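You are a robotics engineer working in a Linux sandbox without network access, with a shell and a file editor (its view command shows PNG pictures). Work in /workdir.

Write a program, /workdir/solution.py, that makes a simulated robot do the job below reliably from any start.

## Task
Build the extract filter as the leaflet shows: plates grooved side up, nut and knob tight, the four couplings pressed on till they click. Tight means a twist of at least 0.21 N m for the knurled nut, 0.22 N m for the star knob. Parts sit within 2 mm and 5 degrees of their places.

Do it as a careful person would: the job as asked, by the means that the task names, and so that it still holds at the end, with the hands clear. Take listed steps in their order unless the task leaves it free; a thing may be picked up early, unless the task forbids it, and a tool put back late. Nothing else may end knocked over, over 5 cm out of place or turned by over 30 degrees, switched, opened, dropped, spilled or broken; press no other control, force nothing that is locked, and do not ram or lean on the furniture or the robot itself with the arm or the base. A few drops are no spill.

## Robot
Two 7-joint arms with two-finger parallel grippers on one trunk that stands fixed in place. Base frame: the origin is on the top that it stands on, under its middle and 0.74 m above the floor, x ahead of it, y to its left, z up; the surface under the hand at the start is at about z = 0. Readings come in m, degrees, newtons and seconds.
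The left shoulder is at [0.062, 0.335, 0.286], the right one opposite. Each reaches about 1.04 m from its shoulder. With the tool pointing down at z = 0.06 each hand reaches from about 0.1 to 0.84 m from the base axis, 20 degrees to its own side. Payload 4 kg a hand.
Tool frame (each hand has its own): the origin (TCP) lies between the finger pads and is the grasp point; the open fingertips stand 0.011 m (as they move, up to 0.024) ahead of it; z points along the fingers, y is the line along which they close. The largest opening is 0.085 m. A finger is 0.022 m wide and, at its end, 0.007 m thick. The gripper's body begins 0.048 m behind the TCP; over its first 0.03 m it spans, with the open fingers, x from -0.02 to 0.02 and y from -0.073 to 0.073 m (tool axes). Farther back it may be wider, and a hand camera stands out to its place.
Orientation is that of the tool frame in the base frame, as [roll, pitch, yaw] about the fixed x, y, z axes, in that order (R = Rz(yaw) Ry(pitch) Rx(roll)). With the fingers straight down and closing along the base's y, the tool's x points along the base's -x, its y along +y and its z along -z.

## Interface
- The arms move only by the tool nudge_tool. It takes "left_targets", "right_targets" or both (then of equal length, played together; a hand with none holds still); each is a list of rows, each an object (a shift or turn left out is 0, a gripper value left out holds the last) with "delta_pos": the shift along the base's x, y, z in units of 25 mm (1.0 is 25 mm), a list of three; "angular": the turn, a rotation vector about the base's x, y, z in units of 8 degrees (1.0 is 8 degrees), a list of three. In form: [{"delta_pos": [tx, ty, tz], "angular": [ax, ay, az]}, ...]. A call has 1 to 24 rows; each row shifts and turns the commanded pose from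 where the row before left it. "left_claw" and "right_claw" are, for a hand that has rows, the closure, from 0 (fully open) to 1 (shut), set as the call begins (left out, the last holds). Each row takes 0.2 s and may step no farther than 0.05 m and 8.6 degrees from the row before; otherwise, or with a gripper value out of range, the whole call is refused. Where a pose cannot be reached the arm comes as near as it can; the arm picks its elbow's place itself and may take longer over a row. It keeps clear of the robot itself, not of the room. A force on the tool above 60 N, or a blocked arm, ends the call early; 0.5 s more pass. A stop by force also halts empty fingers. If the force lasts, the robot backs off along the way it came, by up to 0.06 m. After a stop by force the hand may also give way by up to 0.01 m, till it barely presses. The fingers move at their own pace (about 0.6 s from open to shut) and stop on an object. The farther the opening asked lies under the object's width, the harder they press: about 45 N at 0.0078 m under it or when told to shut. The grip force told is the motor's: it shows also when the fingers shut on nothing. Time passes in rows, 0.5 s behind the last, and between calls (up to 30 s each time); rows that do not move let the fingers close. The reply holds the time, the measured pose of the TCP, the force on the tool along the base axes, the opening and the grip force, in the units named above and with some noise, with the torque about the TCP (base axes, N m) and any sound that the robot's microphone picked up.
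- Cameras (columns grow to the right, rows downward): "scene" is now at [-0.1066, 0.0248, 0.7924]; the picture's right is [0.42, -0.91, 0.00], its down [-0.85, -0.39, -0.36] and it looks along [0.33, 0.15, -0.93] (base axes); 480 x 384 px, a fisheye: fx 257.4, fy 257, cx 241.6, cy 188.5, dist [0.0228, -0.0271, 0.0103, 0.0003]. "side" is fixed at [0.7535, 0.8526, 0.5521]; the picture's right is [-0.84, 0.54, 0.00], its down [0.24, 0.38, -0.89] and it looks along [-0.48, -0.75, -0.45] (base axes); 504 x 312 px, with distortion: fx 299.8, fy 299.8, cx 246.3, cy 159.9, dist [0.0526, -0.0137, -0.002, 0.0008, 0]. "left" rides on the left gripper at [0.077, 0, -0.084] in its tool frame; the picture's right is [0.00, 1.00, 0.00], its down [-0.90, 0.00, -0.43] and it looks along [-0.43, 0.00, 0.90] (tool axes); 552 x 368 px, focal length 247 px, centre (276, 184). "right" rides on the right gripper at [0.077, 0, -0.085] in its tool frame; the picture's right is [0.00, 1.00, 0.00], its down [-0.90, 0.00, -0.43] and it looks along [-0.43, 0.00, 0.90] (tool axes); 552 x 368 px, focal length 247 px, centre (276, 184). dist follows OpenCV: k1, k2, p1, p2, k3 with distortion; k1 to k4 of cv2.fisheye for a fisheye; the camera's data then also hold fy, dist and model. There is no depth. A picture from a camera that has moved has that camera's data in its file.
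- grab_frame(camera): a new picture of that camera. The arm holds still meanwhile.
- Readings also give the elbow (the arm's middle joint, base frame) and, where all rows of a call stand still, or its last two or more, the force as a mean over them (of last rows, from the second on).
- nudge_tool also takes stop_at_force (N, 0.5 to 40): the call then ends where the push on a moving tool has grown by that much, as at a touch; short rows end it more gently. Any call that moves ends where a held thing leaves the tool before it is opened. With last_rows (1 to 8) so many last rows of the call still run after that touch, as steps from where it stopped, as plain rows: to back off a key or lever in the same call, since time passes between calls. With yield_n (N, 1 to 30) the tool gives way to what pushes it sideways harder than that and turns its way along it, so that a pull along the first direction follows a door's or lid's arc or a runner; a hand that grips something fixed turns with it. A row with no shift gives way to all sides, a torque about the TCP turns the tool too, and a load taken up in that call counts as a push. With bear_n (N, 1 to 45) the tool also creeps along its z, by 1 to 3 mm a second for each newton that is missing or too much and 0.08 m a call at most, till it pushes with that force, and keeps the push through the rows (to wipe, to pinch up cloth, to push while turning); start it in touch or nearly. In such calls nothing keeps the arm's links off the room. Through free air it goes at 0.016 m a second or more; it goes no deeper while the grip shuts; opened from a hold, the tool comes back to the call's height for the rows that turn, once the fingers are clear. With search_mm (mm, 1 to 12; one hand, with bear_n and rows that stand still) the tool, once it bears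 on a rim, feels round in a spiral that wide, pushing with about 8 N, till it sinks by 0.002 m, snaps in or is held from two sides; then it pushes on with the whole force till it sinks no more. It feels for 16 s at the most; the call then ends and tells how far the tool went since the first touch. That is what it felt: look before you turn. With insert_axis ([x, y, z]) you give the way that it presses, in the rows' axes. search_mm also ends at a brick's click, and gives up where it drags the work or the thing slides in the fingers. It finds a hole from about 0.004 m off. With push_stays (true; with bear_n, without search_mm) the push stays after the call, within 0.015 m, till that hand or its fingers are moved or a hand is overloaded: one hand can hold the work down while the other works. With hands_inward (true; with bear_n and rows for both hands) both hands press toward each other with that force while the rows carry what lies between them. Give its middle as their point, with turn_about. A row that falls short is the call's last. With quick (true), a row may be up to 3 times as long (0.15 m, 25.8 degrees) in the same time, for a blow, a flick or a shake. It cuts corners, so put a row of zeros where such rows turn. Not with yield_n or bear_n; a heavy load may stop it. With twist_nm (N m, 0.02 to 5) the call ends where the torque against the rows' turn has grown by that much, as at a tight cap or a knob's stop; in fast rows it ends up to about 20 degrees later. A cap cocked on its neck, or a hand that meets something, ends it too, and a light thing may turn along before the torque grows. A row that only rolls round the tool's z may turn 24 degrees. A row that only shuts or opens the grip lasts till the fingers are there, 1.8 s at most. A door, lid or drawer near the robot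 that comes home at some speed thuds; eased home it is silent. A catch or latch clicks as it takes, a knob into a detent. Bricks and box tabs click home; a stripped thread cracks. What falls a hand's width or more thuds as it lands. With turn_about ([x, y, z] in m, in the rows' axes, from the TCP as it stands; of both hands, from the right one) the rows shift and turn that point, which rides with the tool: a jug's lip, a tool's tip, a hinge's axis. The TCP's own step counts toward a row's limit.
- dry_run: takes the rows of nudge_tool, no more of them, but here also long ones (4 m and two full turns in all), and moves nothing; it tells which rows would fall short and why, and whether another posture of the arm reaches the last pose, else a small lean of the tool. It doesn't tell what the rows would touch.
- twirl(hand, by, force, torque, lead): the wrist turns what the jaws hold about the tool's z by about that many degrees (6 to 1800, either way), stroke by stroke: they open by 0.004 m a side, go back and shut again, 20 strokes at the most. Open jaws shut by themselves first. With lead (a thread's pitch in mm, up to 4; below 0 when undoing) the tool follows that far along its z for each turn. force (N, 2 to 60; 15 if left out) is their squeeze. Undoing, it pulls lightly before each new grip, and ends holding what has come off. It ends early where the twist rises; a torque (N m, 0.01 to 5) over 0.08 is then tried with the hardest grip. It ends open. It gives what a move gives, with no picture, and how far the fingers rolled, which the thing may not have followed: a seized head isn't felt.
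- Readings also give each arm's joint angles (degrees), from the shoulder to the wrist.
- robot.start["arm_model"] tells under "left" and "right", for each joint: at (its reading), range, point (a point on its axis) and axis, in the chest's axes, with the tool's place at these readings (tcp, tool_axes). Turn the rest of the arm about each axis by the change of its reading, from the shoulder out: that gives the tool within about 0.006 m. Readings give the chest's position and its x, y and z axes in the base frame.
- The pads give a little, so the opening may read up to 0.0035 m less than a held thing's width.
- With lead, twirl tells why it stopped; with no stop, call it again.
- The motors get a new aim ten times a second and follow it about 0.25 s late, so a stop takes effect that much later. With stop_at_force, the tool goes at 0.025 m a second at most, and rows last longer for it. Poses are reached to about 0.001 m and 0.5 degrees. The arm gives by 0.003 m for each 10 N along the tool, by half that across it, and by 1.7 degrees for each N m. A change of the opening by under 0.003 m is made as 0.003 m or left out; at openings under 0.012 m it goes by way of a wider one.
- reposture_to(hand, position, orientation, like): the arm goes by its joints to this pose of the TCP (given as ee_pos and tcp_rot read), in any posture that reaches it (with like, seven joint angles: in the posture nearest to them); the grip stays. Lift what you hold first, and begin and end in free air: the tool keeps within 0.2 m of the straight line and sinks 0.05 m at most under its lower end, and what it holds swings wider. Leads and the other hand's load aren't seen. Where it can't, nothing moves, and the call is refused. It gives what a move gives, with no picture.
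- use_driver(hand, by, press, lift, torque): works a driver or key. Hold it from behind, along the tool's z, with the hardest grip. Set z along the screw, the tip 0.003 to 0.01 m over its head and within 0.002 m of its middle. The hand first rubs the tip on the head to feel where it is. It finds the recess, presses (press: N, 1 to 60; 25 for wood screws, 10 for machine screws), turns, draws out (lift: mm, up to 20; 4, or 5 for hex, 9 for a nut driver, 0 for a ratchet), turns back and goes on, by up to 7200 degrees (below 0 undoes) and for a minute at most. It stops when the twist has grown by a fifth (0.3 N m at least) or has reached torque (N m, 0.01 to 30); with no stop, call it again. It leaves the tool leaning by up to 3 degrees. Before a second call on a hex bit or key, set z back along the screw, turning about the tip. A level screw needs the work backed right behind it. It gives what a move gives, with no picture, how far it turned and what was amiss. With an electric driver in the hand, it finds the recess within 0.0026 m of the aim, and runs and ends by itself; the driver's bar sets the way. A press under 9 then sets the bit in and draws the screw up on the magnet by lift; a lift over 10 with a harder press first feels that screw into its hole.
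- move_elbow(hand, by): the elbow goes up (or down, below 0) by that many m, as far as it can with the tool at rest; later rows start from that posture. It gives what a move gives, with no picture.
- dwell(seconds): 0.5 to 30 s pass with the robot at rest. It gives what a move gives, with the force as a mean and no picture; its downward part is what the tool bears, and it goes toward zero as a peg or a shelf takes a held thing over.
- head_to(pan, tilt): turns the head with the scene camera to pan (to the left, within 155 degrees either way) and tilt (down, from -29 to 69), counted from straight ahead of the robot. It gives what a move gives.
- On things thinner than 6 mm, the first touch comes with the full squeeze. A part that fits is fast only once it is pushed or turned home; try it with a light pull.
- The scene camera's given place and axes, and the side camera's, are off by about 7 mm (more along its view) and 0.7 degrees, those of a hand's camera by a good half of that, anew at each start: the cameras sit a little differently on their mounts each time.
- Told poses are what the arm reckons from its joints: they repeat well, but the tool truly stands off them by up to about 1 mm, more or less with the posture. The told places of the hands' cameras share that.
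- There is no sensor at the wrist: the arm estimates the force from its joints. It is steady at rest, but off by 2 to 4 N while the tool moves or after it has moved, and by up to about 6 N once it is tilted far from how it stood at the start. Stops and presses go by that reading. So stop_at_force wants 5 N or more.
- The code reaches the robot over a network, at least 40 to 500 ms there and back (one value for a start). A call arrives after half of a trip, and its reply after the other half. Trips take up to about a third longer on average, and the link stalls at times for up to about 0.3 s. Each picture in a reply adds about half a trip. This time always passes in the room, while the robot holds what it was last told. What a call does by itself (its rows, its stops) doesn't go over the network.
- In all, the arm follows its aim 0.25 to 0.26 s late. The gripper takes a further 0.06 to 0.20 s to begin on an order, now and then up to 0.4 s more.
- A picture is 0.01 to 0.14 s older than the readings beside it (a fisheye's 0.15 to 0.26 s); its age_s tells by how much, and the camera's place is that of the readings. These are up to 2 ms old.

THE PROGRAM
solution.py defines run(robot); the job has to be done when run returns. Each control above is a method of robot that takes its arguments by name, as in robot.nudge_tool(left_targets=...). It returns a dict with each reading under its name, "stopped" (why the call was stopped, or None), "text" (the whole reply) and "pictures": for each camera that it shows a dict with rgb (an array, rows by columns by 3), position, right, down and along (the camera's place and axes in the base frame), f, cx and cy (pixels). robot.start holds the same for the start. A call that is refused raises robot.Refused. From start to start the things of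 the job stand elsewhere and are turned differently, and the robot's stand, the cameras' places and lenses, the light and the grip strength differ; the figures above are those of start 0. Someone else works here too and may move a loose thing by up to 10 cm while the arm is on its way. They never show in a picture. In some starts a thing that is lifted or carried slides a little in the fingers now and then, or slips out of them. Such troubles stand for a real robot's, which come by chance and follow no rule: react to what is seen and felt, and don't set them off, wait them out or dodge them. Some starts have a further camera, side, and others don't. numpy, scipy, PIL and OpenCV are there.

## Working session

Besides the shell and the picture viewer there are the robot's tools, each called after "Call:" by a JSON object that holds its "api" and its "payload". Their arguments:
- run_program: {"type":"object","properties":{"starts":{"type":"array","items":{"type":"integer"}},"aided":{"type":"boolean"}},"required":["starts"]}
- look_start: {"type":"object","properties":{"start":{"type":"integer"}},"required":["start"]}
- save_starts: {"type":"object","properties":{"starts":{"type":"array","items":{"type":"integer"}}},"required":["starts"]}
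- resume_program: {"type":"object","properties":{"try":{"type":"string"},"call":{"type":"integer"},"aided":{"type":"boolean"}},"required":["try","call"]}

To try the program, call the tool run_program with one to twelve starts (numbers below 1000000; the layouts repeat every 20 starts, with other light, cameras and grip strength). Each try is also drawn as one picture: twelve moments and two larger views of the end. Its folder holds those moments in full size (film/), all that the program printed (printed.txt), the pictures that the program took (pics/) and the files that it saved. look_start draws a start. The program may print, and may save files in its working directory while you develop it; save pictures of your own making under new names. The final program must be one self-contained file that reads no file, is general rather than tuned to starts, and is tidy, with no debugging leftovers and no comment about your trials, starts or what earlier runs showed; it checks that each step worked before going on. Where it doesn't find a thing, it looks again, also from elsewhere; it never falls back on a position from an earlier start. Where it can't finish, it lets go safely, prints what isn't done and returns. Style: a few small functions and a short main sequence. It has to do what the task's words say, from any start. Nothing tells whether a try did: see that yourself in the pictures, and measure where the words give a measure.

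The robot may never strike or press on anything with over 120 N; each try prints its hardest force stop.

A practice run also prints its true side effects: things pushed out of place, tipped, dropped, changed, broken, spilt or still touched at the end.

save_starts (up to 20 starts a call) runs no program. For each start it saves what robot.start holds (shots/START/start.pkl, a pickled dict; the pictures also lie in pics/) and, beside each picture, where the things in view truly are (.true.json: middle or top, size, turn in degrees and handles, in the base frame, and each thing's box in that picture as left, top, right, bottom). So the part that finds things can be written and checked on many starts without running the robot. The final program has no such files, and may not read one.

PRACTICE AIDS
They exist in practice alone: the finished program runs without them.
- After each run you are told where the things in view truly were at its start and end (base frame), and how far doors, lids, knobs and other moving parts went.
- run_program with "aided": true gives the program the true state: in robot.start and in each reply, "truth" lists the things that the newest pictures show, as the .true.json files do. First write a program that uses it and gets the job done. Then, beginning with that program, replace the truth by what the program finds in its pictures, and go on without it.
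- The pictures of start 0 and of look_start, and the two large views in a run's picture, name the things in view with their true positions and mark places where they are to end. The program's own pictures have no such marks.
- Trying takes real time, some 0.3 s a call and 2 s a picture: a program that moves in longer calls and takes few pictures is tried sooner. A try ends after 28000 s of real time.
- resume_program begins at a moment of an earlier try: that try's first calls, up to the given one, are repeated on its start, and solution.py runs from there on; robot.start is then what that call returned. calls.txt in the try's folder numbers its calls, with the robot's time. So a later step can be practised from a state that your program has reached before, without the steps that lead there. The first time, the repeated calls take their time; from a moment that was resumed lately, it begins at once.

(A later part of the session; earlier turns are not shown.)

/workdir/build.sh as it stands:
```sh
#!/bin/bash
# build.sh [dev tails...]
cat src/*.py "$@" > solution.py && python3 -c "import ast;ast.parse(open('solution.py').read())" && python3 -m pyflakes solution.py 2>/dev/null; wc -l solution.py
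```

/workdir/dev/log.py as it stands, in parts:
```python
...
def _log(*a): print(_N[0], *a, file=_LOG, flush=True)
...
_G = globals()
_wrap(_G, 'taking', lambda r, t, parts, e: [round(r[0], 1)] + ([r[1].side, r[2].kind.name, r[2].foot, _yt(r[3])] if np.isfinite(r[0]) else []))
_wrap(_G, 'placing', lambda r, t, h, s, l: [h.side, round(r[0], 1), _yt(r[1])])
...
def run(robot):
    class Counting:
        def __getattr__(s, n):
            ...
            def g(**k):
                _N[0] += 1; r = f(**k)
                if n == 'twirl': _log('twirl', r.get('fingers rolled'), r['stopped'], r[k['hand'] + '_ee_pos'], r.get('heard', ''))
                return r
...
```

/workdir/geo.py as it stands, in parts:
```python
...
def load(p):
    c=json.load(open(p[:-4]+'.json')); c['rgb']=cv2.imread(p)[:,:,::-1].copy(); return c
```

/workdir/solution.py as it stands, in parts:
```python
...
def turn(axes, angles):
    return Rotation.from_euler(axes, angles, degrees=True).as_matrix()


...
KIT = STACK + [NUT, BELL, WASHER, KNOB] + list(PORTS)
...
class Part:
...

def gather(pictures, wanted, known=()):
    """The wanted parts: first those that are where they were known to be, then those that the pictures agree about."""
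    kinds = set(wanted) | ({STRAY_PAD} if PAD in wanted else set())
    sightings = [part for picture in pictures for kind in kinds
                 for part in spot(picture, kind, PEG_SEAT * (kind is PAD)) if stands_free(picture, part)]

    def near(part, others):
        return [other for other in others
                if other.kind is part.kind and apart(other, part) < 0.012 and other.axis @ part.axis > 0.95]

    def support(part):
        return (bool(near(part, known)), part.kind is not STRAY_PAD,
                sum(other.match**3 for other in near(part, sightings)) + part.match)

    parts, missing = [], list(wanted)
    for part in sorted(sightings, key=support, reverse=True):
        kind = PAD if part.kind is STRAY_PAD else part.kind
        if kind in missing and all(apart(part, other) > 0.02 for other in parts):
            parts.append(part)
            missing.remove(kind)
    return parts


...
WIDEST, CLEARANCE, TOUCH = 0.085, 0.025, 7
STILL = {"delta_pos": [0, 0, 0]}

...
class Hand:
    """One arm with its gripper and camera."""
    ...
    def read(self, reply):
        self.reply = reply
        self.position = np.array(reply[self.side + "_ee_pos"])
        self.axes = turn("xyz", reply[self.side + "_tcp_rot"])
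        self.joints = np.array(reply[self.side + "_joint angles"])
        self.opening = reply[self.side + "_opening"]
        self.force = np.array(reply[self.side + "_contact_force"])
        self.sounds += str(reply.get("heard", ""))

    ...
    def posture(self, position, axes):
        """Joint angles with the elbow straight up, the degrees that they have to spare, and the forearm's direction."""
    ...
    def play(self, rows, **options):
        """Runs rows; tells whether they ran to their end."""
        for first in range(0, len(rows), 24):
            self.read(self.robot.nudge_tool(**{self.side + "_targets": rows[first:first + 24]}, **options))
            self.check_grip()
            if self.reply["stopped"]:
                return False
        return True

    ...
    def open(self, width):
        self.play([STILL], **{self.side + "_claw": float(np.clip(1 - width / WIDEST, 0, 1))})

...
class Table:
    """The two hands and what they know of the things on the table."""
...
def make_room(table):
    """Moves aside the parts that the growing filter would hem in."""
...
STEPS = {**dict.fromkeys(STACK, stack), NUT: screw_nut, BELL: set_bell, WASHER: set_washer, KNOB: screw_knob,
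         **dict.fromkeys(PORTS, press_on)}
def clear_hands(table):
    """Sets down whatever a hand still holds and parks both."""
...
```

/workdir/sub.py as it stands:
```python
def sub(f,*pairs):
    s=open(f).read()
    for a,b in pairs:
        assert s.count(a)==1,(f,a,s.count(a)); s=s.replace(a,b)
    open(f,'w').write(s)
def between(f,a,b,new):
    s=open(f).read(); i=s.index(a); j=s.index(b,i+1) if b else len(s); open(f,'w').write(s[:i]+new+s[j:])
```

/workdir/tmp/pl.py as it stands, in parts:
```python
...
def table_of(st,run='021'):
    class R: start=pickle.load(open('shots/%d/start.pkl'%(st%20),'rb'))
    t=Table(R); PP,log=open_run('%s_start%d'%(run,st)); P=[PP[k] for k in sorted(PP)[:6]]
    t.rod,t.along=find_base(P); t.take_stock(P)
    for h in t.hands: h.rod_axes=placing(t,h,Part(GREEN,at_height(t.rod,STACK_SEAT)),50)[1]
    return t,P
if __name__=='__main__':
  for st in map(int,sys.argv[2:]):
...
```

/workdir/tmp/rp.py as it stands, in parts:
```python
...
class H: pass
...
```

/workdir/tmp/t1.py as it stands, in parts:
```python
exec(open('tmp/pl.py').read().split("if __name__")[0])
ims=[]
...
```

View /workdir/tmp/m.png

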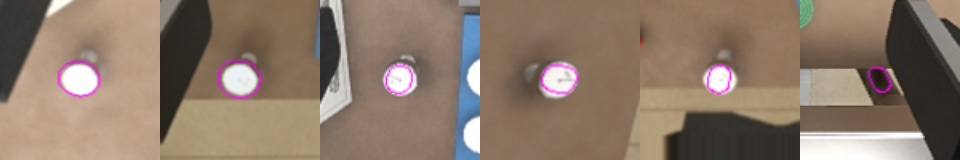

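Call:
{"api": "run_program", "payload": {"starts": [30,32,34,35,36,38,24,33,23,28,26,22]}}

```text
start 30: the program crashed; ended at 147 s after 56 calls; force stops 0; side effects: none; picture: runs/024_start30/film.png
truly, at the start (base frame, m): outlet plate middle [0.147, 0.141, 0.005], turned -35.0 degrees; filter pad middle [0.235, 0.513, 0.019], turned -90.0 degrees; inlet plate middle [0.096, -0.094, 0.005], turned -170.0 degrees; filter pad middle [0.235, 0.425, 0.019], turned -90.0 degrees; outlet plate middle [0.411, -0.106, 0.005], turned 95.0 degrees; filter pad middle [0.235, 0.337, 0.019], turned -90.0 degrees; inlet plate middle [0.383, -0.013, 0.005], turned -71.0 degrees; filter pad middle [0.315, 0.469, 0.019], turned -90.0 degrees; outlet plate middle [0.161, -0.233, 0.005], turned 9.0 degrees; filter pad middle [0.315, 0.381, 0.019], turned -90.0 degrees; pressure disc middle [0.42, -0.269, 0.005], turned 54.0 degrees; filter bell middle [0.182, 0.036, 0.068], turned 112.0 degrees; sealing washer middle [0.287, -0.124, 0.004], turned -98.0 degrees; knurled nut middle [0.387, 0.079, 0.007], turned -20.0 degrees; star knob middle [0.231, -0.094, 0.013], turned -5.0 degrees; inlet tail middle [0.456, 0.574, 0.011], turned -127.0 degrees
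truly, at the end (base frame, m): outlet plate middle [0.147, 0.141, 0.005], turned -35.0 degrees; filter pad middle [0.235, 0.513, 0.019], turned -90.0 degrees; inlet plate middle [0.096, -0.094, 0.005], turned -170.0 degrees; filter pad middle [0.235, 0.425, 0.019], turned -90.0 degrees; outlet plate middle [0.411, -0.106, 0.005], turned 95.0 degrees; filter pad middle [0.235, 0.337, 0.019], turned -90.0 degrees; inlet plate middle [0.383, -0.013, 0.005], turned -71.0 degrees; filter pad middle [0.315, 0.469, 0.019], turned -90.0 degrees; outlet plate middle [0.161, -0.233, 0.005], turned 9.0 degrees; filter pad middle [0.315, 0.381, 0.019], turned -90.0 degrees; pressure disc middle [0.42, -0.269, 0.005], turned 54.0 degrees; filter bell middle [0.182, 0.036, 0.068], turned 112.0 degrees; sealing washer middle [0.287, -0.124, 0.004], turned -98.0 degrees; knurled nut middle [0.387, 0.079, 0.007], turned -20.0 degrees; star knob middle [0.231, -0.094, 0.013], turned -5.0 degrees; inlet tail middle [0.456, 0.574, 0.011], turned -127.0 degrees
Traceback (most recent call last):
  File "solution.py", line 1088, in run
    _run(Counting())
    ~~~~^^^^^^^^^^^^
  File "solution.py", line 1031, in run
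    persist(table, make_room)
    ~~~~~~~^^^^^^^^^^^^^^^^^^
  File "solution.py", line 1091, in persist
    ok = _persist(table, step, *a)
  File "solution.py", line 1021, in persist
    step(table, *arguments)
    ~~~~^^^^^^^^^^^^^^^^^^^
  File "solution.py", line 826, in make_room
    if np.linalg.norm(part.foot - table.rod) < 0.15 and taking_anyhow(later, [part])[0] < EASY + 2:
                                                        ~~~~~~~~~~~~~^^^^^^^^^^^^^^^
  File "solution.py", line 816, in taking_anyhow
    return taking(table, parts + [replace(part, kind=replace(part.kind, **grip))
  File "solution.py", line 1047, in g
    r = f(*a, **k); _log(name, *show(r, *a, **k)); return r
                                ~~~~^^^^^^^^^^^^
TypeError: <lambda>() missing 1 required positional argument: 'e'

start 32: the program crashed; ended at 136 s after 60 calls; force stops 0; side effects: none; picture: runs/024_start32/film.png
truly, at the start (base frame, m): outlet plate middle [0.438, -0.584, 0.005], turned -130.0 degrees; filter pad middle [0.197, 0.312, 0.019], turned -94.0 degrees; inlet plate middle [0.176, -0.375, 0.005], turned -89.0 degrees; filter pad middle [0.191, 0.224, 0.019], turned -94.0 degrees; outlet plate middle [0.023, -0.195, 0.005], turned -52.0 degrees; filter pad middle [0.186, 0.136, 0.019], turned -94.0 degrees; inlet plate middle [0.403, -0.136, 0.005], turned 154.0 degrees; filter pad middle [0.274, 0.263, 0.019], turned -94.0 degrees; outlet plate middle [0.328, -0.497, 0.005], turned -96.0 degrees; filter pad middle [0.268, 0.175, 0.019], turned -94.0 degrees; pressure disc middle [0.326, -0.274, 0.005], turned 12.0 degrees; filter bell middle [0.411, -0.4, 0.068], turned -15.0 degrees; sealing washer middle [0.507, -0.347, 0.004],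 turned 15.0 degrees; knurled nut middle [0.133, -0.492, 0.007], turned -162.0 degrees; star knob middle [0.538, -0.541, 0.013], turned 38.0 degrees; inlet tail middle [0.412, -0.043, 0.011], turned -101.0 degrees
truly, at the end (base frame, m): outlet plate middle [0.438, -0.584, 0.005], turned -130.0 degrees; filter pad middle [0.197, 0.312, 0.019], turned -94.0 degrees; inlet plate middle [0.176, -0.375, 0.005], turned -89.0 degrees; filter pad middle [0.191, 0.224, 0.019], turned -94.0 degrees; outlet plate middle [0.023, -0.195, 0.005], turned -52.0 degrees; filter pad middle [0.186, 0.136, 0.019], turned -94.0 degrees; inlet plate middle [0.403, -0.136, 0.005], turned 154.0 degrees; filter pad middle [0.274, 0.263, 0.019], turned -94.0 degrees; outlet plate middle [0.328, -0.497, 0.005], turned -96.0 degrees; filter pad middle [0.268, 0.175, 0.019], turned -94.0 degrees; pressure disc middle [0.326, -0.274, 0.005], turned 12.0 degrees; filter bell middle [0.411, -0.4, 0.068], turned -15.0 degrees; sealing washer middle [0.507, -0.347, 0.004], turned 15.0 degrees; knurled nut middle [0.133, -0.492, 0.007], turned -162.0 degrees; star knob middle [0.538, -0.541, 0.013], turned 38.0 degrees; inlet tail middle [0.412, -0.043, 0.011], turned -101.0 degrees
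Traceback (most recent call last):
  File "solution.py", line 1088, in run
    _run(Counting())
    ~~~~^^^^^^^^^^^^
  File "solution.py", line 1031, in run
    persist(table, make_room)
    ~~~~~~~^^^^^^^^^^^^^^^^^^
  File "solution.py", line 1091, in persist
    ok = _persist(table, step, *a)
  File "solution.py", line 1021, in persist
    step(table, *arguments)
    ~~~~^^^^^^^^^^^^^^^^^^^
  File "solution.py", line 826, in make_room
    if np.linalg.norm(part.foot - table.rod) < 0.15 and taking_anyhow(later, [part])[0] < EASY + 2:
                                                        ~~~~~~~~~~~~~^^^^^^^^^^^^^^^
  File "solution.py", line 816, in taking_anyhow
    return taking(table, parts + [replace(part, kind=replace(part.kind, **grip))
  File "solution.py", line 1047, in g
    r = f(*a, **k); _log(name, *show(r, *a, **k)); return r
                                ~~~~^^^^^^^^^^^^
TypeError: <lambda>() missing 1 required positional argument: 'e'

start 34: the program crashed; ended at 143 s after 63 calls; force stops 0; side effects: none; picture: runs/024_start34/film.png
truly, at the start (base frame, m): outlet plate middle [0.331, -0.047, 0.005], turned 150.0 degrees; filter pad middle [0.167, 0.371, 0.019], turned -87.0 degrees; inlet plate middle [0.188, -0.468, 0.005], turned -152.0 degrees; filter pad middle [0.171, 0.283, 0.019], turned -87.0 degrees; outlet plate middle [0.066, -0.205, 0.005], turned 159.0 degrees; filter pad middle [0.176, 0.195, 0.019], turned -87.0 degrees; inlet plate middle [0.352, -0.324, 0.005], turned -19.0 degrees; filter pad middle [0.249, 0.331, 0.019], turned -87.0 degrees; outlet plate middle [0.26, -0.328, 0.005], turned -121.0 degrees; filter pad middle [0.254, 0.243, 0.019], turned -87.0 degrees; pressure disc middle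 [0.302, -0.432, 0.005], turned -97.0 degrees; filter bell middle [0.246, -0.227, 0.068], turned 79.0 degrees; knurled nut middle [0.236, -0.564, 0.007], turned 0.0 degrees; star knob middle [0.351, -0.519, 0.013], turned -83.0 degrees; inlet tail middle [0.171, -0.093, 0.011], turned -132.0 degrees; pressure gauge middle [0.464, 0.343, 0.021], turned 135.0 degrees
truly, at the end (base frame, m): outlet plate middle [0.331, -0.047, 0.005], turned 150.0 degrees; filter pad middle [0.167, 0.371, 0.019], turned -87.0 degrees; inlet plate middle [0.188, -0.468, 0.005], turned -152.0 degrees; filter pad middle [0.171, 0.283, 0.019], turned -87.0 degrees; outlet plate middle [0.066, -0.205, 0.005], turned 159.0 degrees; filter pad middle [0.176, 0.195, 0.019], turned -87.0 degrees; inlet plate middle [0.352, -0.324, 0.005], turned -19.0 degrees; filter pad middle [0.249, 0.331, 0.019], turned -87.0 degrees; outlet plate middle [0.26, -0.328, 0.005], turned -121.0 degrees; filter pad middle [0.254, 0.243, 0.019], turned -87.0 degrees; pressure disc middle [0.302, -0.432, 0.005], turned -97.0 degrees; filter bell middle [0.246, -0.227, 0.068], turned 79.0 degrees; sealing washer middle [0.172, -0.228, 0.004], turned 131.0 degrees; knurled nut middle [0.236, -0.564, 0.007], turned 0.0 degrees; star knob middle [0.351, -0.519, 0.013], turned -83.0 degrees; inlet tail middle [0.171, -0.093, 0.011], turned -132.0 degrees
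Traceback (most recent call last):
  File "solution.py", line 1088, in run
    _run(Counting())
    ~~~~^^^^^^^^^^^^
  File "solution.py", line 1031, in run
    persist(table, make_room)
    ~~~~~~~^^^^^^^^^^^^^^^^^^
  File "solution.py", line 1091, in persist
    ok = _persist(table, step, *a)
  File "solution.py", line 1021, in persist
    step(table, *arguments)
    ~~~~^^^^^^^^^^^^^^^^^^^
  File "solution.py", line 826, in make_room
    if np.linalg.norm(part.foot - table.rod) < 0.15 and taking_anyhow(later, [part])[0] < EASY + 2:
                                                        ~~~~~~~~~~~~~^^^^^^^^^^^^^^^
  File "solution.py", line 816, in taking_anyhow
    return taking(table, parts + [replace(part, kind=replace(part.kind, **grip))
  File "solution.py", line 1047, in g
    r = f(*a, **k); _log(name, *show(r, *a, **k)); return r
                                ~~~~^^^^^^^^^^^^
TypeError: <lambda>() missing 1 required positional argument: 'e'

start 35: the program crashed; ended at 167 s after 67 calls; force stops 0; side effects: none; picture: runs/024_start35/film.png
truly, at the start (base frame, m): outlet plate middle [0.222, -0.502, 0.005], turned -160.0 degrees; filter pad middle [0.33, 0.325, 0.019], turned -106.0 degrees; inlet plate middle [0.276, -0.322, 0.005], turned -170.0 degrees; filter pad middle [0.306, 0.24, 0.019], turned -106.0 degrees; outlet plate middle [0.57, -0.399, 0.005], turned 56.0 degrees; filter pad middle [0.281, 0.156, 0.019], turned -106.0 degrees; inlet plate middle [0.47, -0.531, 0.005], turned 76.0 degrees; filter pad middle [0.395, 0.26, 0.019], turned -106.0 degrees; outlet plate middle [0.131, -0.192, 0.005], turned 8.0 degrees; filter pad middle [0.37, 0.176, 0.019], turned -106.0 degrees; pressure disc middle [0.41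, -0.423, 0.005], turned -63.0 degrees; filter bell middle [0.39, -0.291, 0.068], turned -115.0 degrees; sealing washer middle [0.192, -0.299, 0.004], turned -41.0 degrees; knurled nut middle [0.274, -0.406, 0.007], turned 108.0 degrees; star knob middle [0.255, -0.591, 0.013], turned -172.0 degrees; inlet tail middle [0.356, -0.097, 0.011], turned -64.0 degrees
truly, at the end (base frame, m): outlet plate middle [0.222, -0.502, 0.005], turned -160.0 degrees; filter pad middle [0.33, 0.325, 0.019], turned -106.0 degrees; inlet plate middle [0.276, -0.322, 0.005], turned -170.0 degrees; filter pad middle [0.306, 0.24, 0.019], turned -106.0 degrees; outlet plate middle [0.57, -0.399, 0.005], turned 56.0 degrees; filter pad middle [0.281, 0.156, 0.019], turned -106.0 degrees; inlet plate middle [0.47, -0.531, 0.005], turned 76.0 degrees; filter pad middle [0.395, 0.26, 0.019], turned -106.0 degrees; outlet plate middle [0.131, -0.192, 0.005], turned 8.0 degrees; filter pad middle [0.37, 0.176, 0.019], turned -106.0 degrees; pressure disc middle [0.41, -0.423, 0.005], turned -63.0 degrees; filter bell middle [0.39, -0.291, 0.068], turned -115.0 degrees; sealing washer middle [0.192, -0.299, 0.004], turned -41.0 degrees; knurled nut middle [0.274, -0.406, 0.007], turned 108.0 degrees; star knob middle [0.255, -0.591, 0.013], turned -172.0 degrees; inlet tail middle [0.356, -0.097, 0.011], turned -64.0 degrees
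Traceback (most recent call last):
  File "solution.py", line 1088, in run
    _run(Counting())
    ~~~~^^^^^^^^^^^^
  File "solution.py", line 1031, in run
    persist(table, make_room)
    ~~~~~~~^^^^^^^^^^^^^^^^^^
  File "solution.py", line 1091, in persist
    ok = _persist(table, step, *a)
  File "solution.py", line 1021, in persist
    step(table, *arguments)
    ~~~~^^^^^^^^^^^^^^^^^^^
  File "solution.py", line 826, in make_room
    if np.linalg.norm(part.foot - table.rod) < 0.15 and taking_anyhow(later, [part])[0] < EASY + 2:
                                                        ~~~~~~~~~~~~~^^^^^^^^^^^^^^^
  File "solution.py", line 816, in taking_anyhow
    return taking(table, parts + [replace(part, kind=replace(part.kind, **grip))
  File "solution.py", line 1047, in g
    r = f(*a, **k); _log(name, *show(r, *a, **k)); return r
                                ~~~~^^^^^^^^^^^^
TypeError: <lambda>() missing 1 required positional argument: 'e'

start 36: the program crashed; ended at 124 s after 57 calls; force stops 0; side effects: none; picture: runs/024_start36/film.png
truly, at the start (base frame, m): outlet plate middle [0.112, 0.127, 0.005], turned 3.0 degrees; filter pad middle [0.222, 0.544, 0.019], turned -103.0 degrees; inlet plate middle [0.263, -0.213, 0.005], turned -23.0 degrees; filter pad middle [0.203, 0.458, 0.019], turned -103.0 degrees; outlet plate middle [0.611, -0.2, 0.005], turned -82.0 degrees; filter pad middle [0.184, 0.372, 0.019], turned -103.0 degrees; inlet plate middle [0.42, -0.395, 0.005], turned 143.0 degrees; filter pad middle [0.291, 0.483, 0.019], turned -103.0 degrees; outlet plate middle [0.503, -0.169, 0.005], turned 84.0 degrees; filter pad middle [0.271, 0.398, 0.019], turned -103.0 degrees; pressure disc middle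 [0.405, -0.277, 0.005], turned 178.0 degrees; filter bell middle [0.406, 0.082, 0.068], turned -12.0 degrees; sealing washer middle [0.256, -0.375, 0.004], turned 90.0 degrees; knurled nut middle [0.212, -0.066, 0.007], turned -72.0 degrees; star knob middle [0.37, -0.162, 0.013], turned 36.0 degrees; inlet tail middle [0.218, 0.179, 0.011], turned -14.0 degrees
truly, at the end (base frame, m): outlet plate middle [0.112, 0.127, 0.005], turned 3.0 degrees; filter pad middle [0.222, 0.544, 0.019], turned -103.0 degrees; inlet plate middle [0.263, -0.213, 0.005], turned -23.0 degrees; filter pad middle [0.203, 0.458, 0.019], turned -103.0 degrees; outlet plate middle [0.611, -0.2, 0.005], turned -82.0 degrees; filter pad middle [0.184, 0.372, 0.019], turned -103.0 degrees; inlet plate middle [0.42, -0.395, 0.005], turned 143.0 degrees; filter pad middle [0.291, 0.483, 0.019], turned -103.0 degrees; filter pad middle [0.271, 0.398, 0.019], turned -103.0 degrees; pressure disc middle [0.405, -0.277, 0.005], turned 178.0 degrees; filter bell middle [0.406, 0.082, 0.068], turned -12.0 degrees; sealing washer middle [0.256, -0.375, 0.004], turned 90.0 degrees; knurled nut middle [0.212, -0.066, 0.007], turned -72.0 degrees; star knob middle [0.37, -0.162, 0.013], turned 36.0 degrees; inlet tail middle [0.218, 0.179, 0.011], turned -14.0 degrees; pressure gauge middle [0.43, 0.19, 0.021], turned -175.0 degrees
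Traceback (most recent call last):
  File "solution.py", line 1088, in run
    _run(Counting())
    ~~~~^^^^^^^^^^^^
  File "solution.py", line 1031, in run
    persist(table, make_room)
    ~~~~~~~^^^^^^^^^^^^^^^^^^
  File "solution.py", line 1091, in persist
    ok = _persist(table, step, *a)
  File "solution.py", line 1021, in persist
    step(table, *arguments)
    ~~~~^^^^^^^^^^^^^^^^^^^
  File "solution.py", line 826, in make_room
    if np.linalg.norm(part.foot - table.rod) < 0.15 and taking_anyhow(later, [part])[0] < EASY + 2:
                                                        ~~~~~~~~~~~~~^^^^^^^^^^^^^^^
  File "solution.py", line 816, in taking_anyhow
    return taking(table, parts + [replace(part, kind=replace(part.kind, **grip))
  File "solution.py", line 1047, in g
    r = f(*a, **k); _log(name, *show(r, *a, **k)); return r
                                ~~~~^^^^^^^^^^^^
TypeError: <lambda>() missing 1 required positional argument: 'e'

start 38: the program crashed; ended at 142 s after 60 calls; force stops 0; side effects: none; picture: runs/024_start38/film.png
truly, at the start (base frame, m): outlet plate middle [0.219, -0.318, 0.005], turned 148.0 degrees; inlet plate middle [0.154, 0.057, 0.005], turned 68.0 degrees; filter pad middle [0.182, 0.405, 0.019], turned -94.0 degrees; outlet plate middle [0.028, -0.222, 0.005], turned -125.0 degrees; filter pad middle [0.175, 0.317, 0.019], turned -94.0 degrees; inlet plate middle [0.251, -0.152, 0.005], turned -179.0 degrees; filter pad middle [0.265, 0.443, 0.019], turned -94.0 degrees; outlet plate middle [0.117, -0.141, 0.005], turned 81.0 degrees; filter pad middle [0.258, 0.355, 0.019], turned -94.0 degrees; pressure disc middle [0.412, -0.264, 0.005], turned 172.0 degrees; filter bell middle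 [0.349, -0.033, 0.068], turned -9.0 degrees; sealing washer middle [0.473, -0.218, 0.004], turned -5.0 degrees; knurled nut middle [0.098, -0.441, 0.007], turned 154.0 degrees; star knob middle [0.324, -0.281, 0.013], turned -142.0 degrees; inlet tail middle [0.371, 0.448, 0.011], turned 39.0 degrees; pressure gauge middle [0.487, 0.415, 0.021], turned 149.0 degrees
truly, at the end (base frame, m): outlet plate middle [0.219, -0.318, 0.005], turned 148.0 degrees; inlet plate middle [0.154, 0.057, 0.005], turned 68.0 degrees; filter pad middle [0.182, 0.405, 0.019], turned -94.0 degrees; outlet plate middle [0.028, -0.222, 0.005], turned -125.0 degrees; filter pad middle [0.175, 0.317, 0.019], turned -94.0 degrees; inlet plate middle [0.251, -0.152, 0.005], turned -179.0 degrees; filter pad middle [0.265, 0.443, 0.019], turned -94.0 degrees; outlet plate middle [0.117, -0.141, 0.005], turned 81.0 degrees; filter pad middle [0.258, 0.355, 0.019], turned -94.0 degrees; pressure disc middle [0.412, -0.264, 0.005], turned 172.0 degrees; filter bell middle [0.349, -0.033, 0.068], turned -9.0 degrees; knurled nut middle [0.098, -0.441, 0.007], turned 154.0 degrees; star knob middle [0.324, -0.281, 0.013], turned -142.0 degrees; inlet tail middle [0.371, 0.448, 0.011], turned 39.0 degrees; pressure gauge middle [0.487, 0.415, 0.021], turned 149.0 degrees; drain cap middle [-0.017, 0.303, 0.012], turned 64.0 degrees
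Traceback (most recent call last):
  File "solution.py", line 1088, in run
    _run(Counting())
    ~~~~^^^^^^^^^^^^
  File "solution.py", line 1031, in run
    persist(table, make_room)
    ~~~~~~~^^^^^^^^^^^^^^^^^^
  File "solution.py", line 1091, in persist
    ok = _persist(table, step, *a)
  File "solution.py", line 1021, in persist
    step(table, *arguments)
    ~~~~^^^^^^^^^^^^^^^^^^^
  File "solution.py", line 826, in make_room
    if np.linalg.norm(part.foot - table.rod) < 0.15 and taking_anyhow(later, [part])[0] < EASY + 2:
                                                        ~~~~~~~~~~~~~^^^^^^^^^^^^^^^
  File "solution.py", line 816, in taking_anyhow
    return taking(table, parts + [replace(part, kind=replace(part.kind, **grip))
  File "solution.py", line 1047, in g
    r = f(*a, **k); _log(name, *show(r, *a, **k)); return r
                                ~~~~^^^^^^^^^^^^
TypeError: <lambda>() missing 1 required positional argument: 'e'

start 24: the program crashed; ended at 142 s after 60 calls; force stops 0; side effects: none; picture: runs/024_start24/film.png
truly, at the start (base frame, m): outlet plate middle [0.201, 0.095, 0.005], turned -82.0 degrees; filter pad middle [0.309, 0.559, 0.019], turned -97.0 degrees; inlet plate middle [0.39, 0.065, 0.005], turned -127.0 degrees; filter pad middle [0.299, 0.471, 0.019], turned -97.0 degrees; outlet plate middle [0.117, 0.039, 0.005], turned 75.0 degrees; filter pad middle [0.289, 0.384, 0.019], turned -97.0 degrees; inlet plate middle [0.294, -0.085, 0.005], turned -85.0 degrees; filter pad middle [0.383, 0.506, 0.019], turned -97.0 degrees; outlet plate middle [0.391, -0.073, 0.005], turned -8.0 degrees; filter pad middle [0.373, 0.419, 0.019], turned -97.0 degrees; pressure disc middle [0.078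, -0.164, 0.005], turned -136.0 degrees; filter bell middle [0.574, -0.292, 0.068], turned 62.0 degrees; sealing washer middle [0.365, -0.424, 0.004], turned 130.0 degrees; knurled nut middle [0.39, -0.182, 0.007], turned 117.0 degrees; star knob middle [0.461, -0.219, 0.013], turned 92.0 degrees; inlet tail middle [0.12, 0.245, 0.011], turned 177.0 degrees
truly, at the end (base frame, m): outlet plate middle [0.201, 0.095, 0.005], turned -82.0 degrees; filter pad middle [0.309, 0.559, 0.019], turned -97.0 degrees; inlet plate middle [0.39, 0.065, 0.005], turned -127.0 degrees; filter pad middle [0.299, 0.471, 0.019], turned -97.0 degrees; outlet plate middle [0.117, 0.039, 0.005], turned 75.0 degrees; filter pad middle [0.289, 0.384, 0.019], turned -97.0 degrees; inlet plate middle [0.294, -0.085, 0.005], turned -85.0 degrees; filter pad middle [0.383, 0.506, 0.019], turned -97.0 degrees; outlet plate middle [0.391, -0.073, 0.005], turned -8.0 degrees; filter pad middle [0.373, 0.419, 0.019], turned -97.0 degrees; pressure disc middle [0.078, -0.164, 0.005], turned -136.0 degrees; filter bell middle [0.574, -0.292, 0.068], turned 62.0 degrees; sealing washer middle [0.365, -0.424, 0.004], turned 130.0 degrees; knurled nut middle [0.39, -0.182, 0.007], turned 117.0 degrees; star knob middle [0.461, -0.219, 0.013], turned 92.0 degrees; inlet tail middle [0.12, 0.245, 0.011], turned 177.0 degrees
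Traceback (most recent call last):
  File "solution.py", line 1088, in run
    _run(Counting())
    ~~~~^^^^^^^^^^^^
  File "solution.py", line 1031, in run
    persist(table, make_room)
    ~~~~~~~^^^^^^^^^^^^^^^^^^
  File "solution.py", line 1091, in persist
    ok = _persist(table, step, *a)
  File "solution.py", line 1021, in persist
    step(table, *arguments)
    ~~~~^^^^^^^^^^^^^^^^^^^
  File "solution.py", line 826, in make_room
    if np.linalg.norm(part.foot - table.rod) < 0.15 and taking_anyhow(later, [part])[0] < EASY + 2:
                                                        ~~~~~~~~~~~~~^^^^^^^^^^^^^^^
  File "solution.py", line 816, in taking_anyhow
    return taking(table, parts + [replace(part, kind=replace(part.kind, **grip))
  File "solution.py", line 1047, in g
    r = f(*a, **k); _log(name, *show(r, *a, **k)); return r
                                ~~~~^^^^^^^^^^^^
TypeError: <lambda>() missing 1 required positional argument: 'e'

start 33: the program crashed; ended at 158 s after 67 calls; force stops 0; side effects: none; picture: runs/024_start33/film.png
truly, at the start (base frame, m): outlet plate middle [0.094, 0.076, 0.005], turned -36.0 degrees; filter pad middle [0.202, 0.604, 0.019], turned -88.0 degrees; inlet plate middle [0.263, -0.286, 0.005], turned 142.0 degrees; filter pad middle [0.205, 0.517, 0.019], turned -88.0 degrees; outlet plate middle [0.131, -0.051, 0.005], turned -27.0 degrees; filter pad middle [0.208, 0.429, 0.019], turned -88.0 degrees; inlet plate middle [0.232, -0.062, 0.005], turned 13.0 degrees; filter pad middle [0.284, 0.563, 0.019], turned -88.0 degrees; outlet plate middle [0.354, -0.161, 0.005], turned -47.0 degrees; filter pad middle [0.287, 0.475, 0.019], turned -88.0 degrees; pressure disc middle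 [0.183, -0.149, 0.005], turned 2.0 degrees; filter bell middle [0.351, -0.036, 0.068], turned -124.0 degrees; sealing washer middle [0.388, 0.057, 0.004], turned -65.0 degrees; knurled nut middle [0.54, -0.126, 0.007], turned 12.0 degrees; star knob middle [0.472, -0.231, 0.013], turned 81.0 degrees; inlet tail middle [0.272, 0.345, 0.011], turned -83.0 degrees
truly, at the end (base frame, m): outlet plate middle [0.094, 0.076, 0.005], turned -36.0 degrees; filter pad middle [0.202, 0.604, 0.019], turned -88.0 degrees; inlet plate middle [0.263, -0.286, 0.005], turned 142.0 degrees; filter pad middle [0.205, 0.517, 0.019], turned -88.0 degrees; outlet plate middle [0.131, -0.051, 0.005], turned -27.0 degrees; filter pad middle [0.208, 0.429, 0.019], turned -88.0 degrees; inlet plate middle [0.232, -0.062, 0.005], turned 13.0 degrees; filter pad middle [0.284, 0.563, 0.019], turned -88.0 degrees; outlet plate middle [0.354, -0.161, 0.005], turned -47.0 degrees; filter pad middle [0.287, 0.475, 0.019], turned -88.0 degrees; pressure disc middle [0.183, -0.149, 0.005], turned 2.0 degrees; filter bell middle [0.351, -0.036, 0.068], turned -124.0 degrees; sealing washer middle [0.388, 0.057, 0.004], turned -65.0 degrees; knurled nut middle [0.54, -0.126, 0.007], turned 12.0 degrees; star knob middle [0.472, -0.231, 0.013], turned 81.0 degrees; inlet tail middle [0.272, 0.345, 0.011], turned -83.0 degrees
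Traceback (most recent call last):
  File "solution.py", line 1088, in run
    _run(Counting())
    ~~~~^^^^^^^^^^^^
  File "solution.py", line 1031, in run
    persist(table, make_room)
    ~~~~~~~^^^^^^^^^^^^^^^^^^
  File "solution.py", line 1091, in persist
    ok = _persist(table, step, *a)
  File "solution.py", line 1021, in persist
    step(table, *arguments)
    ~~~~^^^^^^^^^^^^^^^^^^^
  File "solution.py", line 826, in make_room
    if np.linalg.norm(part.foot - table.rod) < 0.15 and taking_anyhow(later, [part])[0] < EASY + 2:
                                                        ~~~~~~~~~~~~~^^^^^^^^^^^^^^^
  File "solution.py", line 816, in taking_anyhow
    return taking(table, parts + [replace(part, kind=replace(part.kind, **grip))
  File "solution.py", line 1047, in g
    r = f(*a, **k); _log(name, *show(r, *a, **k)); return r
                                ~~~~^^^^^^^^^^^^
TypeError: <lambda>() missing 1 required positional argument: 'e'

start 23: the program crashed; ended at 150 s after 67 calls; force stops 0; side effects: none; picture: runs/024_start23/film.png
truly, at the start (base frame, m): outlet plate middle [0.121, 0.217, 0.005], turned -8.0 degrees; filter pad middle [0.202, 0.556, 0.019], turned -93.0 degrees; inlet plate middle [0.118, 0.078, 0.005], turned -163.0 degrees; filter pad middle [0.196, 0.468, 0.019], turned -93.0 degrees; outlet plate middle [0.19, -0.318, 0.005], turned 42.0 degrees; filter pad middle [0.191, 0.38, 0.019], turned -93.0 degrees; inlet plate middle [0.009, -0.094, 0.005], turned -82.0 degrees; filter pad middle [0.279, 0.507, 0.019], turned -93.0 degrees; outlet plate middle [0.376, -0.004, 0.005], turned 70.0 degrees; filter pad middle [0.273, 0.419, 0.019], turned -93.0 degrees; pressure disc middle [0.273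, -0.216, 0.005], turned -128.0 degrees; filter bell middle [0.333, -0.313, 0.068], turned 92.0 degrees; sealing washer middle [0.301, -0.059, 0.004], turned 64.0 degrees; knurled nut middle [0.343, 0.118, 0.007], turned 2.0 degrees; star knob middle [0.227, -0.084, 0.013], turned 34.0 degrees; inlet tail middle [0.016, 0.447, 0.011], turned -51.0 degrees
truly, at the end (base frame, m): outlet plate middle [0.121, 0.217, 0.005], turned -8.0 degrees; filter pad middle [0.202, 0.556, 0.019], turned -93.0 degrees; inlet plate middle [0.118, 0.078, 0.005], turned -163.0 degrees; filter pad middle [0.196, 0.468, 0.019], turned -93.0 degrees; outlet plate middle [0.19, -0.318, 0.005], turned 42.0 degrees; filter pad middle [0.191, 0.38, 0.019], turned -93.0 degrees; inlet plate middle [0.009, -0.094, 0.005], turned -82.0 degrees; filter pad middle [0.279, 0.507, 0.019], turned -93.0 degrees; outlet plate middle [0.376, -0.004, 0.005], turned 70.0 degrees; filter pad middle [0.273, 0.419, 0.019], turned -93.0 degrees; pressure disc middle [0.273, -0.216, 0.005], turned -128.0 degrees; filter bell middle [0.333, -0.313, 0.068], turned 92.0 degrees; sealing washer middle [0.301, -0.059, 0.004], turned 64.0 degrees; knurled nut middle [0.343, 0.118, 0.007], turned 2.0 degrees; star knob middle [0.227, -0.084, 0.013], turned 34.0 degrees; inlet tail middle [0.016, 0.447, 0.011], turned -51.0 degrees
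Traceback (most recent call last):
  File "solution.py", line 1088, in run
    _run(Counting())
    ~~~~^^^^^^^^^^^^
  File "solution.py", line 1031, in run
    persist(table, make_room)
    ~~~~~~~^^^^^^^^^^^^^^^^^^
  File "solution.py", line 1091, in persist
    ok = _persist(table, step, *a)
  File "solution.py", line 1021, in persist
    step(table, *arguments)
    ~~~~^^^^^^^^^^^^^^^^^^^
  File "solution.py", line 826, in make_room
    if np.linalg.norm(part.foot - table.rod) < 0.15 and taking_anyhow(later, [part])[0] < EASY + 2:
                                                        ~~~~~~~~~~~~~^^^^^^^^^^^^^^^
  File "solution.py", line 816, in taking_anyhow
    return taking(table, parts + [replace(part, kind=replace(part.kind, **grip))
  File "solution.py", line 1047, in g
    r = f(*a, **k); _log(name, *show(r, *a, **k)); return r
                                ~~~~^^^^^^^^^^^^
TypeError: <lambda>() missing 1 required positional argument: 'e'

start 28: the program crashed; ended at 129 s after 55 calls; force stops 0; side effects: none; picture: runs/024_start28/film.png
truly, at the start (base frame, m): outlet plate middle [0.454, -0.5, 0.005], turned -71.0 degrees; filter pad middle [0.221, 0.439, 0.019], turned -88.0 degrees; inlet plate middle [0.163, -0.265, 0.005], turned -151.0 degrees; filter pad middle [0.224, 0.351, 0.019], turned -88.0 degrees; outlet plate middle [0.2, -0.007, 0.005], turned 89.0 degrees; filter pad middle [0.227, 0.263, 0.019], turned -88.0 degrees; inlet plate middle [0.346, -0.482, 0.005], turned -59.0 degrees; filter pad middle [0.302, 0.398, 0.019], turned -88.0 degrees; outlet plate middle [0.357, -0.281, 0.005], turned -46.0 degrees; filter pad middle [0.306, 0.31, 0.019], turned -88.0 degrees; pressure disc middle [0.5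, -0.372, 0.005], turned 119.0 degrees; filter bell middle [0.406, 0.015, 0.068], turned -179.0 degrees; sealing washer middle [0.318, -0.369, 0.004], turned 175.0 degrees; knurled nut middle [0.242, -0.306, 0.007], turned -173.0 degrees; star knob middle [0.234, -0.409, 0.013], turned 136.0 degrees; inlet tail middle [0.158, 0.07, 0.011], turned -152.0 degrees
truly, at the end (base frame, m): outlet plate middle [0.454, -0.5, 0.005], turned -71.0 degrees; filter pad middle [0.221, 0.439, 0.019], turned -88.0 degrees; inlet plate middle [0.163, -0.265, 0.005], turned -151.0 degrees; filter pad middle [0.224, 0.351, 0.019], turned -88.0 degrees; outlet plate middle [0.2, -0.007, 0.005], turned 89.0 degrees; filter pad middle [0.227, 0.263, 0.019], turned -88.0 degrees; inlet plate middle [0.346, -0.482, 0.005], turned -59.0 degrees; filter pad middle [0.302, 0.398, 0.019], turned -88.0 degrees; outlet plate middle [0.357, -0.281, 0.005], turned -46.0 degrees; filter pad middle [0.306, 0.31, 0.019], turned -88.0 degrees; pressure disc middle [0.5, -0.372, 0.005], turned 119.0 degrees; filter bell middle [0.406, 0.015, 0.068], turned -179.0 degrees; sealing washer middle [0.318, -0.369, 0.004], turned 175.0 degrees; knurled nut middle [0.242, -0.306, 0.007], turned -173.0 degrees; star knob middle [0.234, -0.409, 0.013], turned 136.0 degrees; inlet tail middle [0.158, 0.07, 0.011], turned -152.0 degrees
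Traceback (most recent call last):
  File "solution.py", line 1088, in run
    _run(Counting())
    ~~~~^^^^^^^^^^^^
  File "solution.py", line 1031, in run
    persist(table, make_room)
    ~~~~~~~^^^^^^^^^^^^^^^^^^
  File "solution.py", line 1091, in persist
    ok = _persist(table, step, *a)
  File "solution.py", line 1021, in persist
    step(table, *arguments)
    ~~~~^^^^^^^^^^^^^^^^^^^
  File "solution.py", line 826, in make_room
    if np.linalg.norm(part.foot - table.rod) < 0.15 and taking_anyhow(later, [part])[0] < EASY + 2:
                                                        ~~~~~~~~~~~~~^^^^^^^^^^^^^^^
  File "solution.py", line 816, in taking_anyhow
    return taking(table, parts + [replace(part, kind=replace(part.kind, **grip))
  File "solution.py", line 1047, in g
    r = f(*a, **k); _log(name, *show(r, *a, **k)); return r
                                ~~~~^^^^^^^^^^^^
TypeError: <lambda>() missing 1 required positional argument: 'e'

start 26: the program crashed; ended at 142 s after 66 calls; force stops 0; side effects: none; picture: runs/024_start26/film.png
truly, at the start (base frame, m): outlet plate middle [0.197, -0.211, 0.005], turned 132.0 degrees; filter pad middle [0.186, 0.404, 0.019], turned -96.0 degrees; inlet plate middle [0.152, -0.451, 0.005], turned -3.0 degrees; filter pad middle [0.177, 0.317, 0.019], turned -96.0 degrees; outlet plate middle [0.578, -0.38, 0.005], turned -60.0 degrees; filter pad middle [0.168, 0.229, 0.019], turned -96.0 degrees; inlet plate middle [0.423, 0.009, 0.005], turned -36.0 degrees; filter pad middle [0.261, 0.352, 0.019], turned -96.0 degrees; outlet plate middle [0.059, -0.214, 0.005], turned -65.0 degrees; filter pad middle [0.252, 0.265, 0.019], turned -96.0 degrees; pressure disc middle [0.362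, -0.493, 0.005], turned 123.0 degrees; filter bell middle [0.316, -0.205, 0.068], turned 19.0 degrees; sealing washer middle [0.414, -0.273, 0.004], turned -139.0 degrees; knurled nut middle [0.442, -0.075, 0.007], turned 18.0 degrees; star knob middle [0.333, -0.381, 0.013], turned 154.0 degrees; inlet tail middle [0.413, 0.147, 0.011], turned 97.0 degrees
truly, at the end (base frame, m): outlet plate middle [0.197, -0.211, 0.005], turned 132.0 degrees; filter pad middle [0.186, 0.404, 0.019], turned -96.0 degrees; inlet plate middle [0.152, -0.451, 0.005], turned -3.0 degrees; filter pad middle [0.177, 0.317, 0.019], turned -96.0 degrees; outlet plate middle [0.578, -0.38, 0.005], turned -60.0 degrees; filter pad middle [0.168, 0.229, 0.019], turned -96.0 degrees; inlet plate middle [0.423, 0.009, 0.005], turned -36.0 degrees; filter pad middle [0.261, 0.352, 0.019], turned -96.0 degrees; outlet plate middle [0.059, -0.214, 0.005], turned -65.0 degrees; filter pad middle [0.252, 0.265, 0.019], turned -96.0 degrees; pressure disc middle [0.362, -0.493, 0.005], turned 123.0 degrees; filter bell middle [0.316, -0.205, 0.068], turned 19.0 degrees; sealing washer middle [0.414, -0.273, 0.004], turned -139.0 degrees; knurled nut middle [0.442, -0.075, 0.007], turned 18.0 degrees; star knob middle [0.333, -0.381, 0.013], turned 154.0 degrees; inlet tail middle [0.413, 0.147, 0.011], turned 97.0 degrees
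Traceback (most recent call last):
  File "solution.py", line 1088, in run
    _run(Counting())
    ~~~~^^^^^^^^^^^^
  File "solution.py", line 1031, in run
    persist(table, make_room)
    ~~~~~~~^^^^^^^^^^^^^^^^^^
  File "solution.py", line 1091, in persist
    ok = _persist(table, step, *a)
  File "solution.py", line 1021, in persist
    step(table, *arguments)
    ~~~~^^^^^^^^^^^^^^^^^^^
  File "solution.py", line 826, in make_room
    if np.linalg.norm(part.foot - table.rod) < 0.15 and taking_anyhow(later, [part])[0] < EASY + 2:
                                                        ~~~~~~~~~~~~~^^^^^^^^^^^^^^^
  File "solution.py", line 816, in taking_anyhow
    return taking(table, parts + [replace(part, kind=replace(part.kind, **grip))
  File "solution.py", line 1047, in g
    r = f(*a, **k); _log(name, *show(r, *a, **k)); return r
                                ~~~~^^^^^^^^^^^^
TypeError: <lambda>() missing 1 required positional argument: 'e'

start 22: the program crashed; ended at 129 s after 58 calls; force stops 0; side effects: none; picture: runs/024_start22/film.png
truly, at the start (base frame, m): outlet plate middle [0.372, -0.152, 0.005], turned 148.0 degrees; filter pad middle [0.246, 0.433, 0.019], turned -90.0 degrees; inlet plate middle [0.252, -0.172, 0.005], turned 70.0 degrees; filter pad middle [0.246, 0.345, 0.019], turned -90.0 degrees; outlet plate middle [0.181, -0.347, 0.005], turned -48.0 degrees; filter pad middle [0.247, 0.257, 0.019], turned -90.0 degrees; inlet plate middle [0.195, -0.028, 0.005], turned 115.0 degrees; filter pad middle [0.326, 0.39, 0.019], turned -90.0 degrees; outlet plate middle [0.071, -0.097, 0.005], turned -175.0 degrees; filter pad middle [0.326, 0.302, 0.019], turned -90.0 degrees; pressure disc middle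 [0.386, -0.378, 0.005], turned -23.0 degrees; filter bell middle [0.388, -0.003, 0.068], turned -46.0 degrees; sealing washer middle [0.215, -0.262, 0.004], turned -171.0 degrees; knurled nut middle [0.288, -0.245, 0.007], turned -8.0 degrees; star knob middle [0.468, -0.47, 0.013], turned 107.0 degrees; inlet tail middle [0.554, 0.218, 0.011], turned -142.0 degrees
truly, at the end (base frame, m): outlet plate middle [0.372, -0.152, 0.005], turned 148.0 degrees; filter pad middle [0.246, 0.433, 0.019], turned -90.0 degrees; inlet plate middle [0.252, -0.172, 0.005], turned 70.0 degrees; filter pad middle [0.246, 0.345, 0.019], turned -90.0 degrees; outlet plate middle [0.181, -0.347, 0.005], turned -48.0 degrees; filter pad middle [0.247, 0.257, 0.019], turned -90.0 degrees; inlet plate middle [0.195, -0.028, 0.005], turned 115.0 degrees; filter pad middle [0.326, 0.39, 0.019], turned -90.0 degrees; outlet plate middle [0.071, -0.097, 0.005], turned -175.0 degrees; filter pad middle [0.326, 0.302, 0.019], turned -90.0 degrees; pressure disc middle [0.386, -0.378, 0.005], turned -23.0 degrees; filter bell middle [0.388, -0.003, 0.068], turned -46.0 degrees; knurled nut middle [0.288, -0.245, 0.007], turned -8.0 degrees; star knob middle [0.468, -0.47, 0.013], turned 107.0 degrees; inlet tail middle [0.554, 0.218, 0.011], turned -142.0 degrees; pressure gauge middle [0.411, 0.098, 0.021], turned -100.0 degrees
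Traceback (most recent call last):
  File "solution.py", line 1088, in run
    _run(Counting())
    ~~~~^^^^^^^^^^^^
  File "solution.py", line 1031, in run
    persist(table, make_room)
    ~~~~~~~^^^^^^^^^^^^^^^^^^
  File "solution.py", line 1091, in persist
    ok = _persist(table, step, *a)
  File "solution.py", line 1021, in persist
    step(table, *arguments)
    ~~~~^^^^^^^^^^^^^^^^^^^
  File "solution.py", line 826, in make_room
    if np.linalg.norm(part.foot - table.rod) < 0.15 and taking_anyhow(later, [part])[0] < EASY + 2:
                                                        ~~~~~~~~~~~~~^^^^^^^^^^^^^^^
  File "solution.py", line 816, in taking_anyhow
    return taking(table, parts + [replace(part, kind=replace(part.kind, **grip))
  File "solution.py", line 1047, in g
    r = f(*a, **k); _log(name, *show(r, *a, **k)); return r
                                ~~~~^^^^^^^^^^^^
TypeError: <lambda>() missing 1 required positional argument: 'e'
```

```bash
cd /workdir && python3 - <<'E'
from sub import *
sub('dev/log.py',("        r = f(*a, **k); _log(name, *show(r, *a, **k)); return r\n","""        r = f(*a, **k)
        try: _log(name, *show(r, *a, **k))
        except Exception as e: _log(name, 'LOGERR', e)
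        return r
"""),("lambda r, t, parts, e:","lambda r, t, parts, e=None:"))
E
./build.sh dev/log.py; cat > tmp/fake.py <<'E'
# kinematic smoke test of the built solution.py (vision stubbed after the stock-taking)
import os,sys,traceback
exec(open('tmp/pl.py').read().split("if __name__")[0])
st=int(sys.argv[1]); t0,P=table_of(st,'022')
os.chdir('tmp'); exec(open('../solution.py').read())
class R:
    class Refused(Exception): pass
    def __init__(s):
        s.start=pickle.load(open('../shots/%d/start.pkl'%(st%20),'rb')); s.r={k:v for k,v in s.start.items() if k!='pictures'}; s.n=0; s.r['time_s']=0
    def set(s,side,p,ax):
        s.r[side+'_ee_pos']=list(p); s.r[side+'_tcp_rot']=list(Rotation.from_matrix(ax).as_euler('xyz',degrees=True)); s.r[side+'_joint angles']=list(s.H[side].posture(p,ax)[0])
    def nudge_tool(s,**k):
        side='left' if 'left_targets' in k else 'right'; p=np.array(s.r[side+'_ee_pos']); ax=turn('xyz',s.r[side+'_tcp_rot']); s.n+=1
        assert 0<len(k[side+'_targets'])<=24; import json; json.dumps(k)
        for row in k[side+'_targets']:
            d,a=np.array(row['delta_pos'])*.025,np.array(row.get('angular',[0,0,0]))*8; assert np.linalg.norm(d)<=.05 and np.linalg.norm(a)<=8.6
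            p=p+d; ax=Rotation.from_rotvec(a,degrees=True).as_matrix()@ax
        s.set(side,p,ax); h=s.H[side]
        if side+'_claw' in k: s.r[side+'_opening']=.085*(1-k[side+'_claw'])
        if h.load: s.r[side+'_opening']=h.load.kind.width
        elif side+'_claw' in k and s.next: s.r[side+'_opening']=s.next; s.next=None
        return dict(s.r,stopped=None,heard='snap' if s.r[side+'_opening']==0 and s.n%7==0 else '')
    def twirl(s,**k): return dict(s.r,stopped='twist',**{'fingers rolled':900})
    def reposture_to(s,hand,position,orientation,like): s.set(hand,np.array(position),turn('xyz',orientation)); return dict(s.r,stopped=None)
r=R(); r.next=None; t=Table(r); r.H={h.side:h for h in t.hands}
K={k.name:k for k in KIT}
t.rod,t.along,t.furniture,t.fixed=t0.rod,t0.along,t0.furniture,t0.fixed; t.loose=[Part(K[p.kind.name],p.foot,p.axis) for p in t0.loose]
for h,g in zip(t.hands,t0.hands): h.rod,h.rod_axes=t.rod,g.rod_axes
Hand.look=lambda h:None; fit=lambda pic,p,*a,**k:replace(p,match=1); laid_out=lambda pic,k,m:[replace(p,kind=k) for p in t.loose if p.kind.name==k.name][0]
def is_there(pic,p): r.next=p.kind.width; return True
make_room(t)
while t.to_do: STEPS[t.to_do[0]](t,t.to_do[0]); t.to_do.pop(0)
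clear_hands(t); print(st,'ok',r.n,'calls',open('log.txt').read().count('LOGERR'),'log errors')
E
for s in 30 34; do OMP_NUM_THREADS=1 python3 tmp/fake.py $s 2>&1 | tail -4 | cut -c1-200 & done; wait; python3 -m pyflakes solution.py 2>&1 | head -5
```

```text
1096 solution.py
34 ok 422 calls 0 log errors
30 ok 434 calls 0 log errors
python3.13: No module named pyflakes
```

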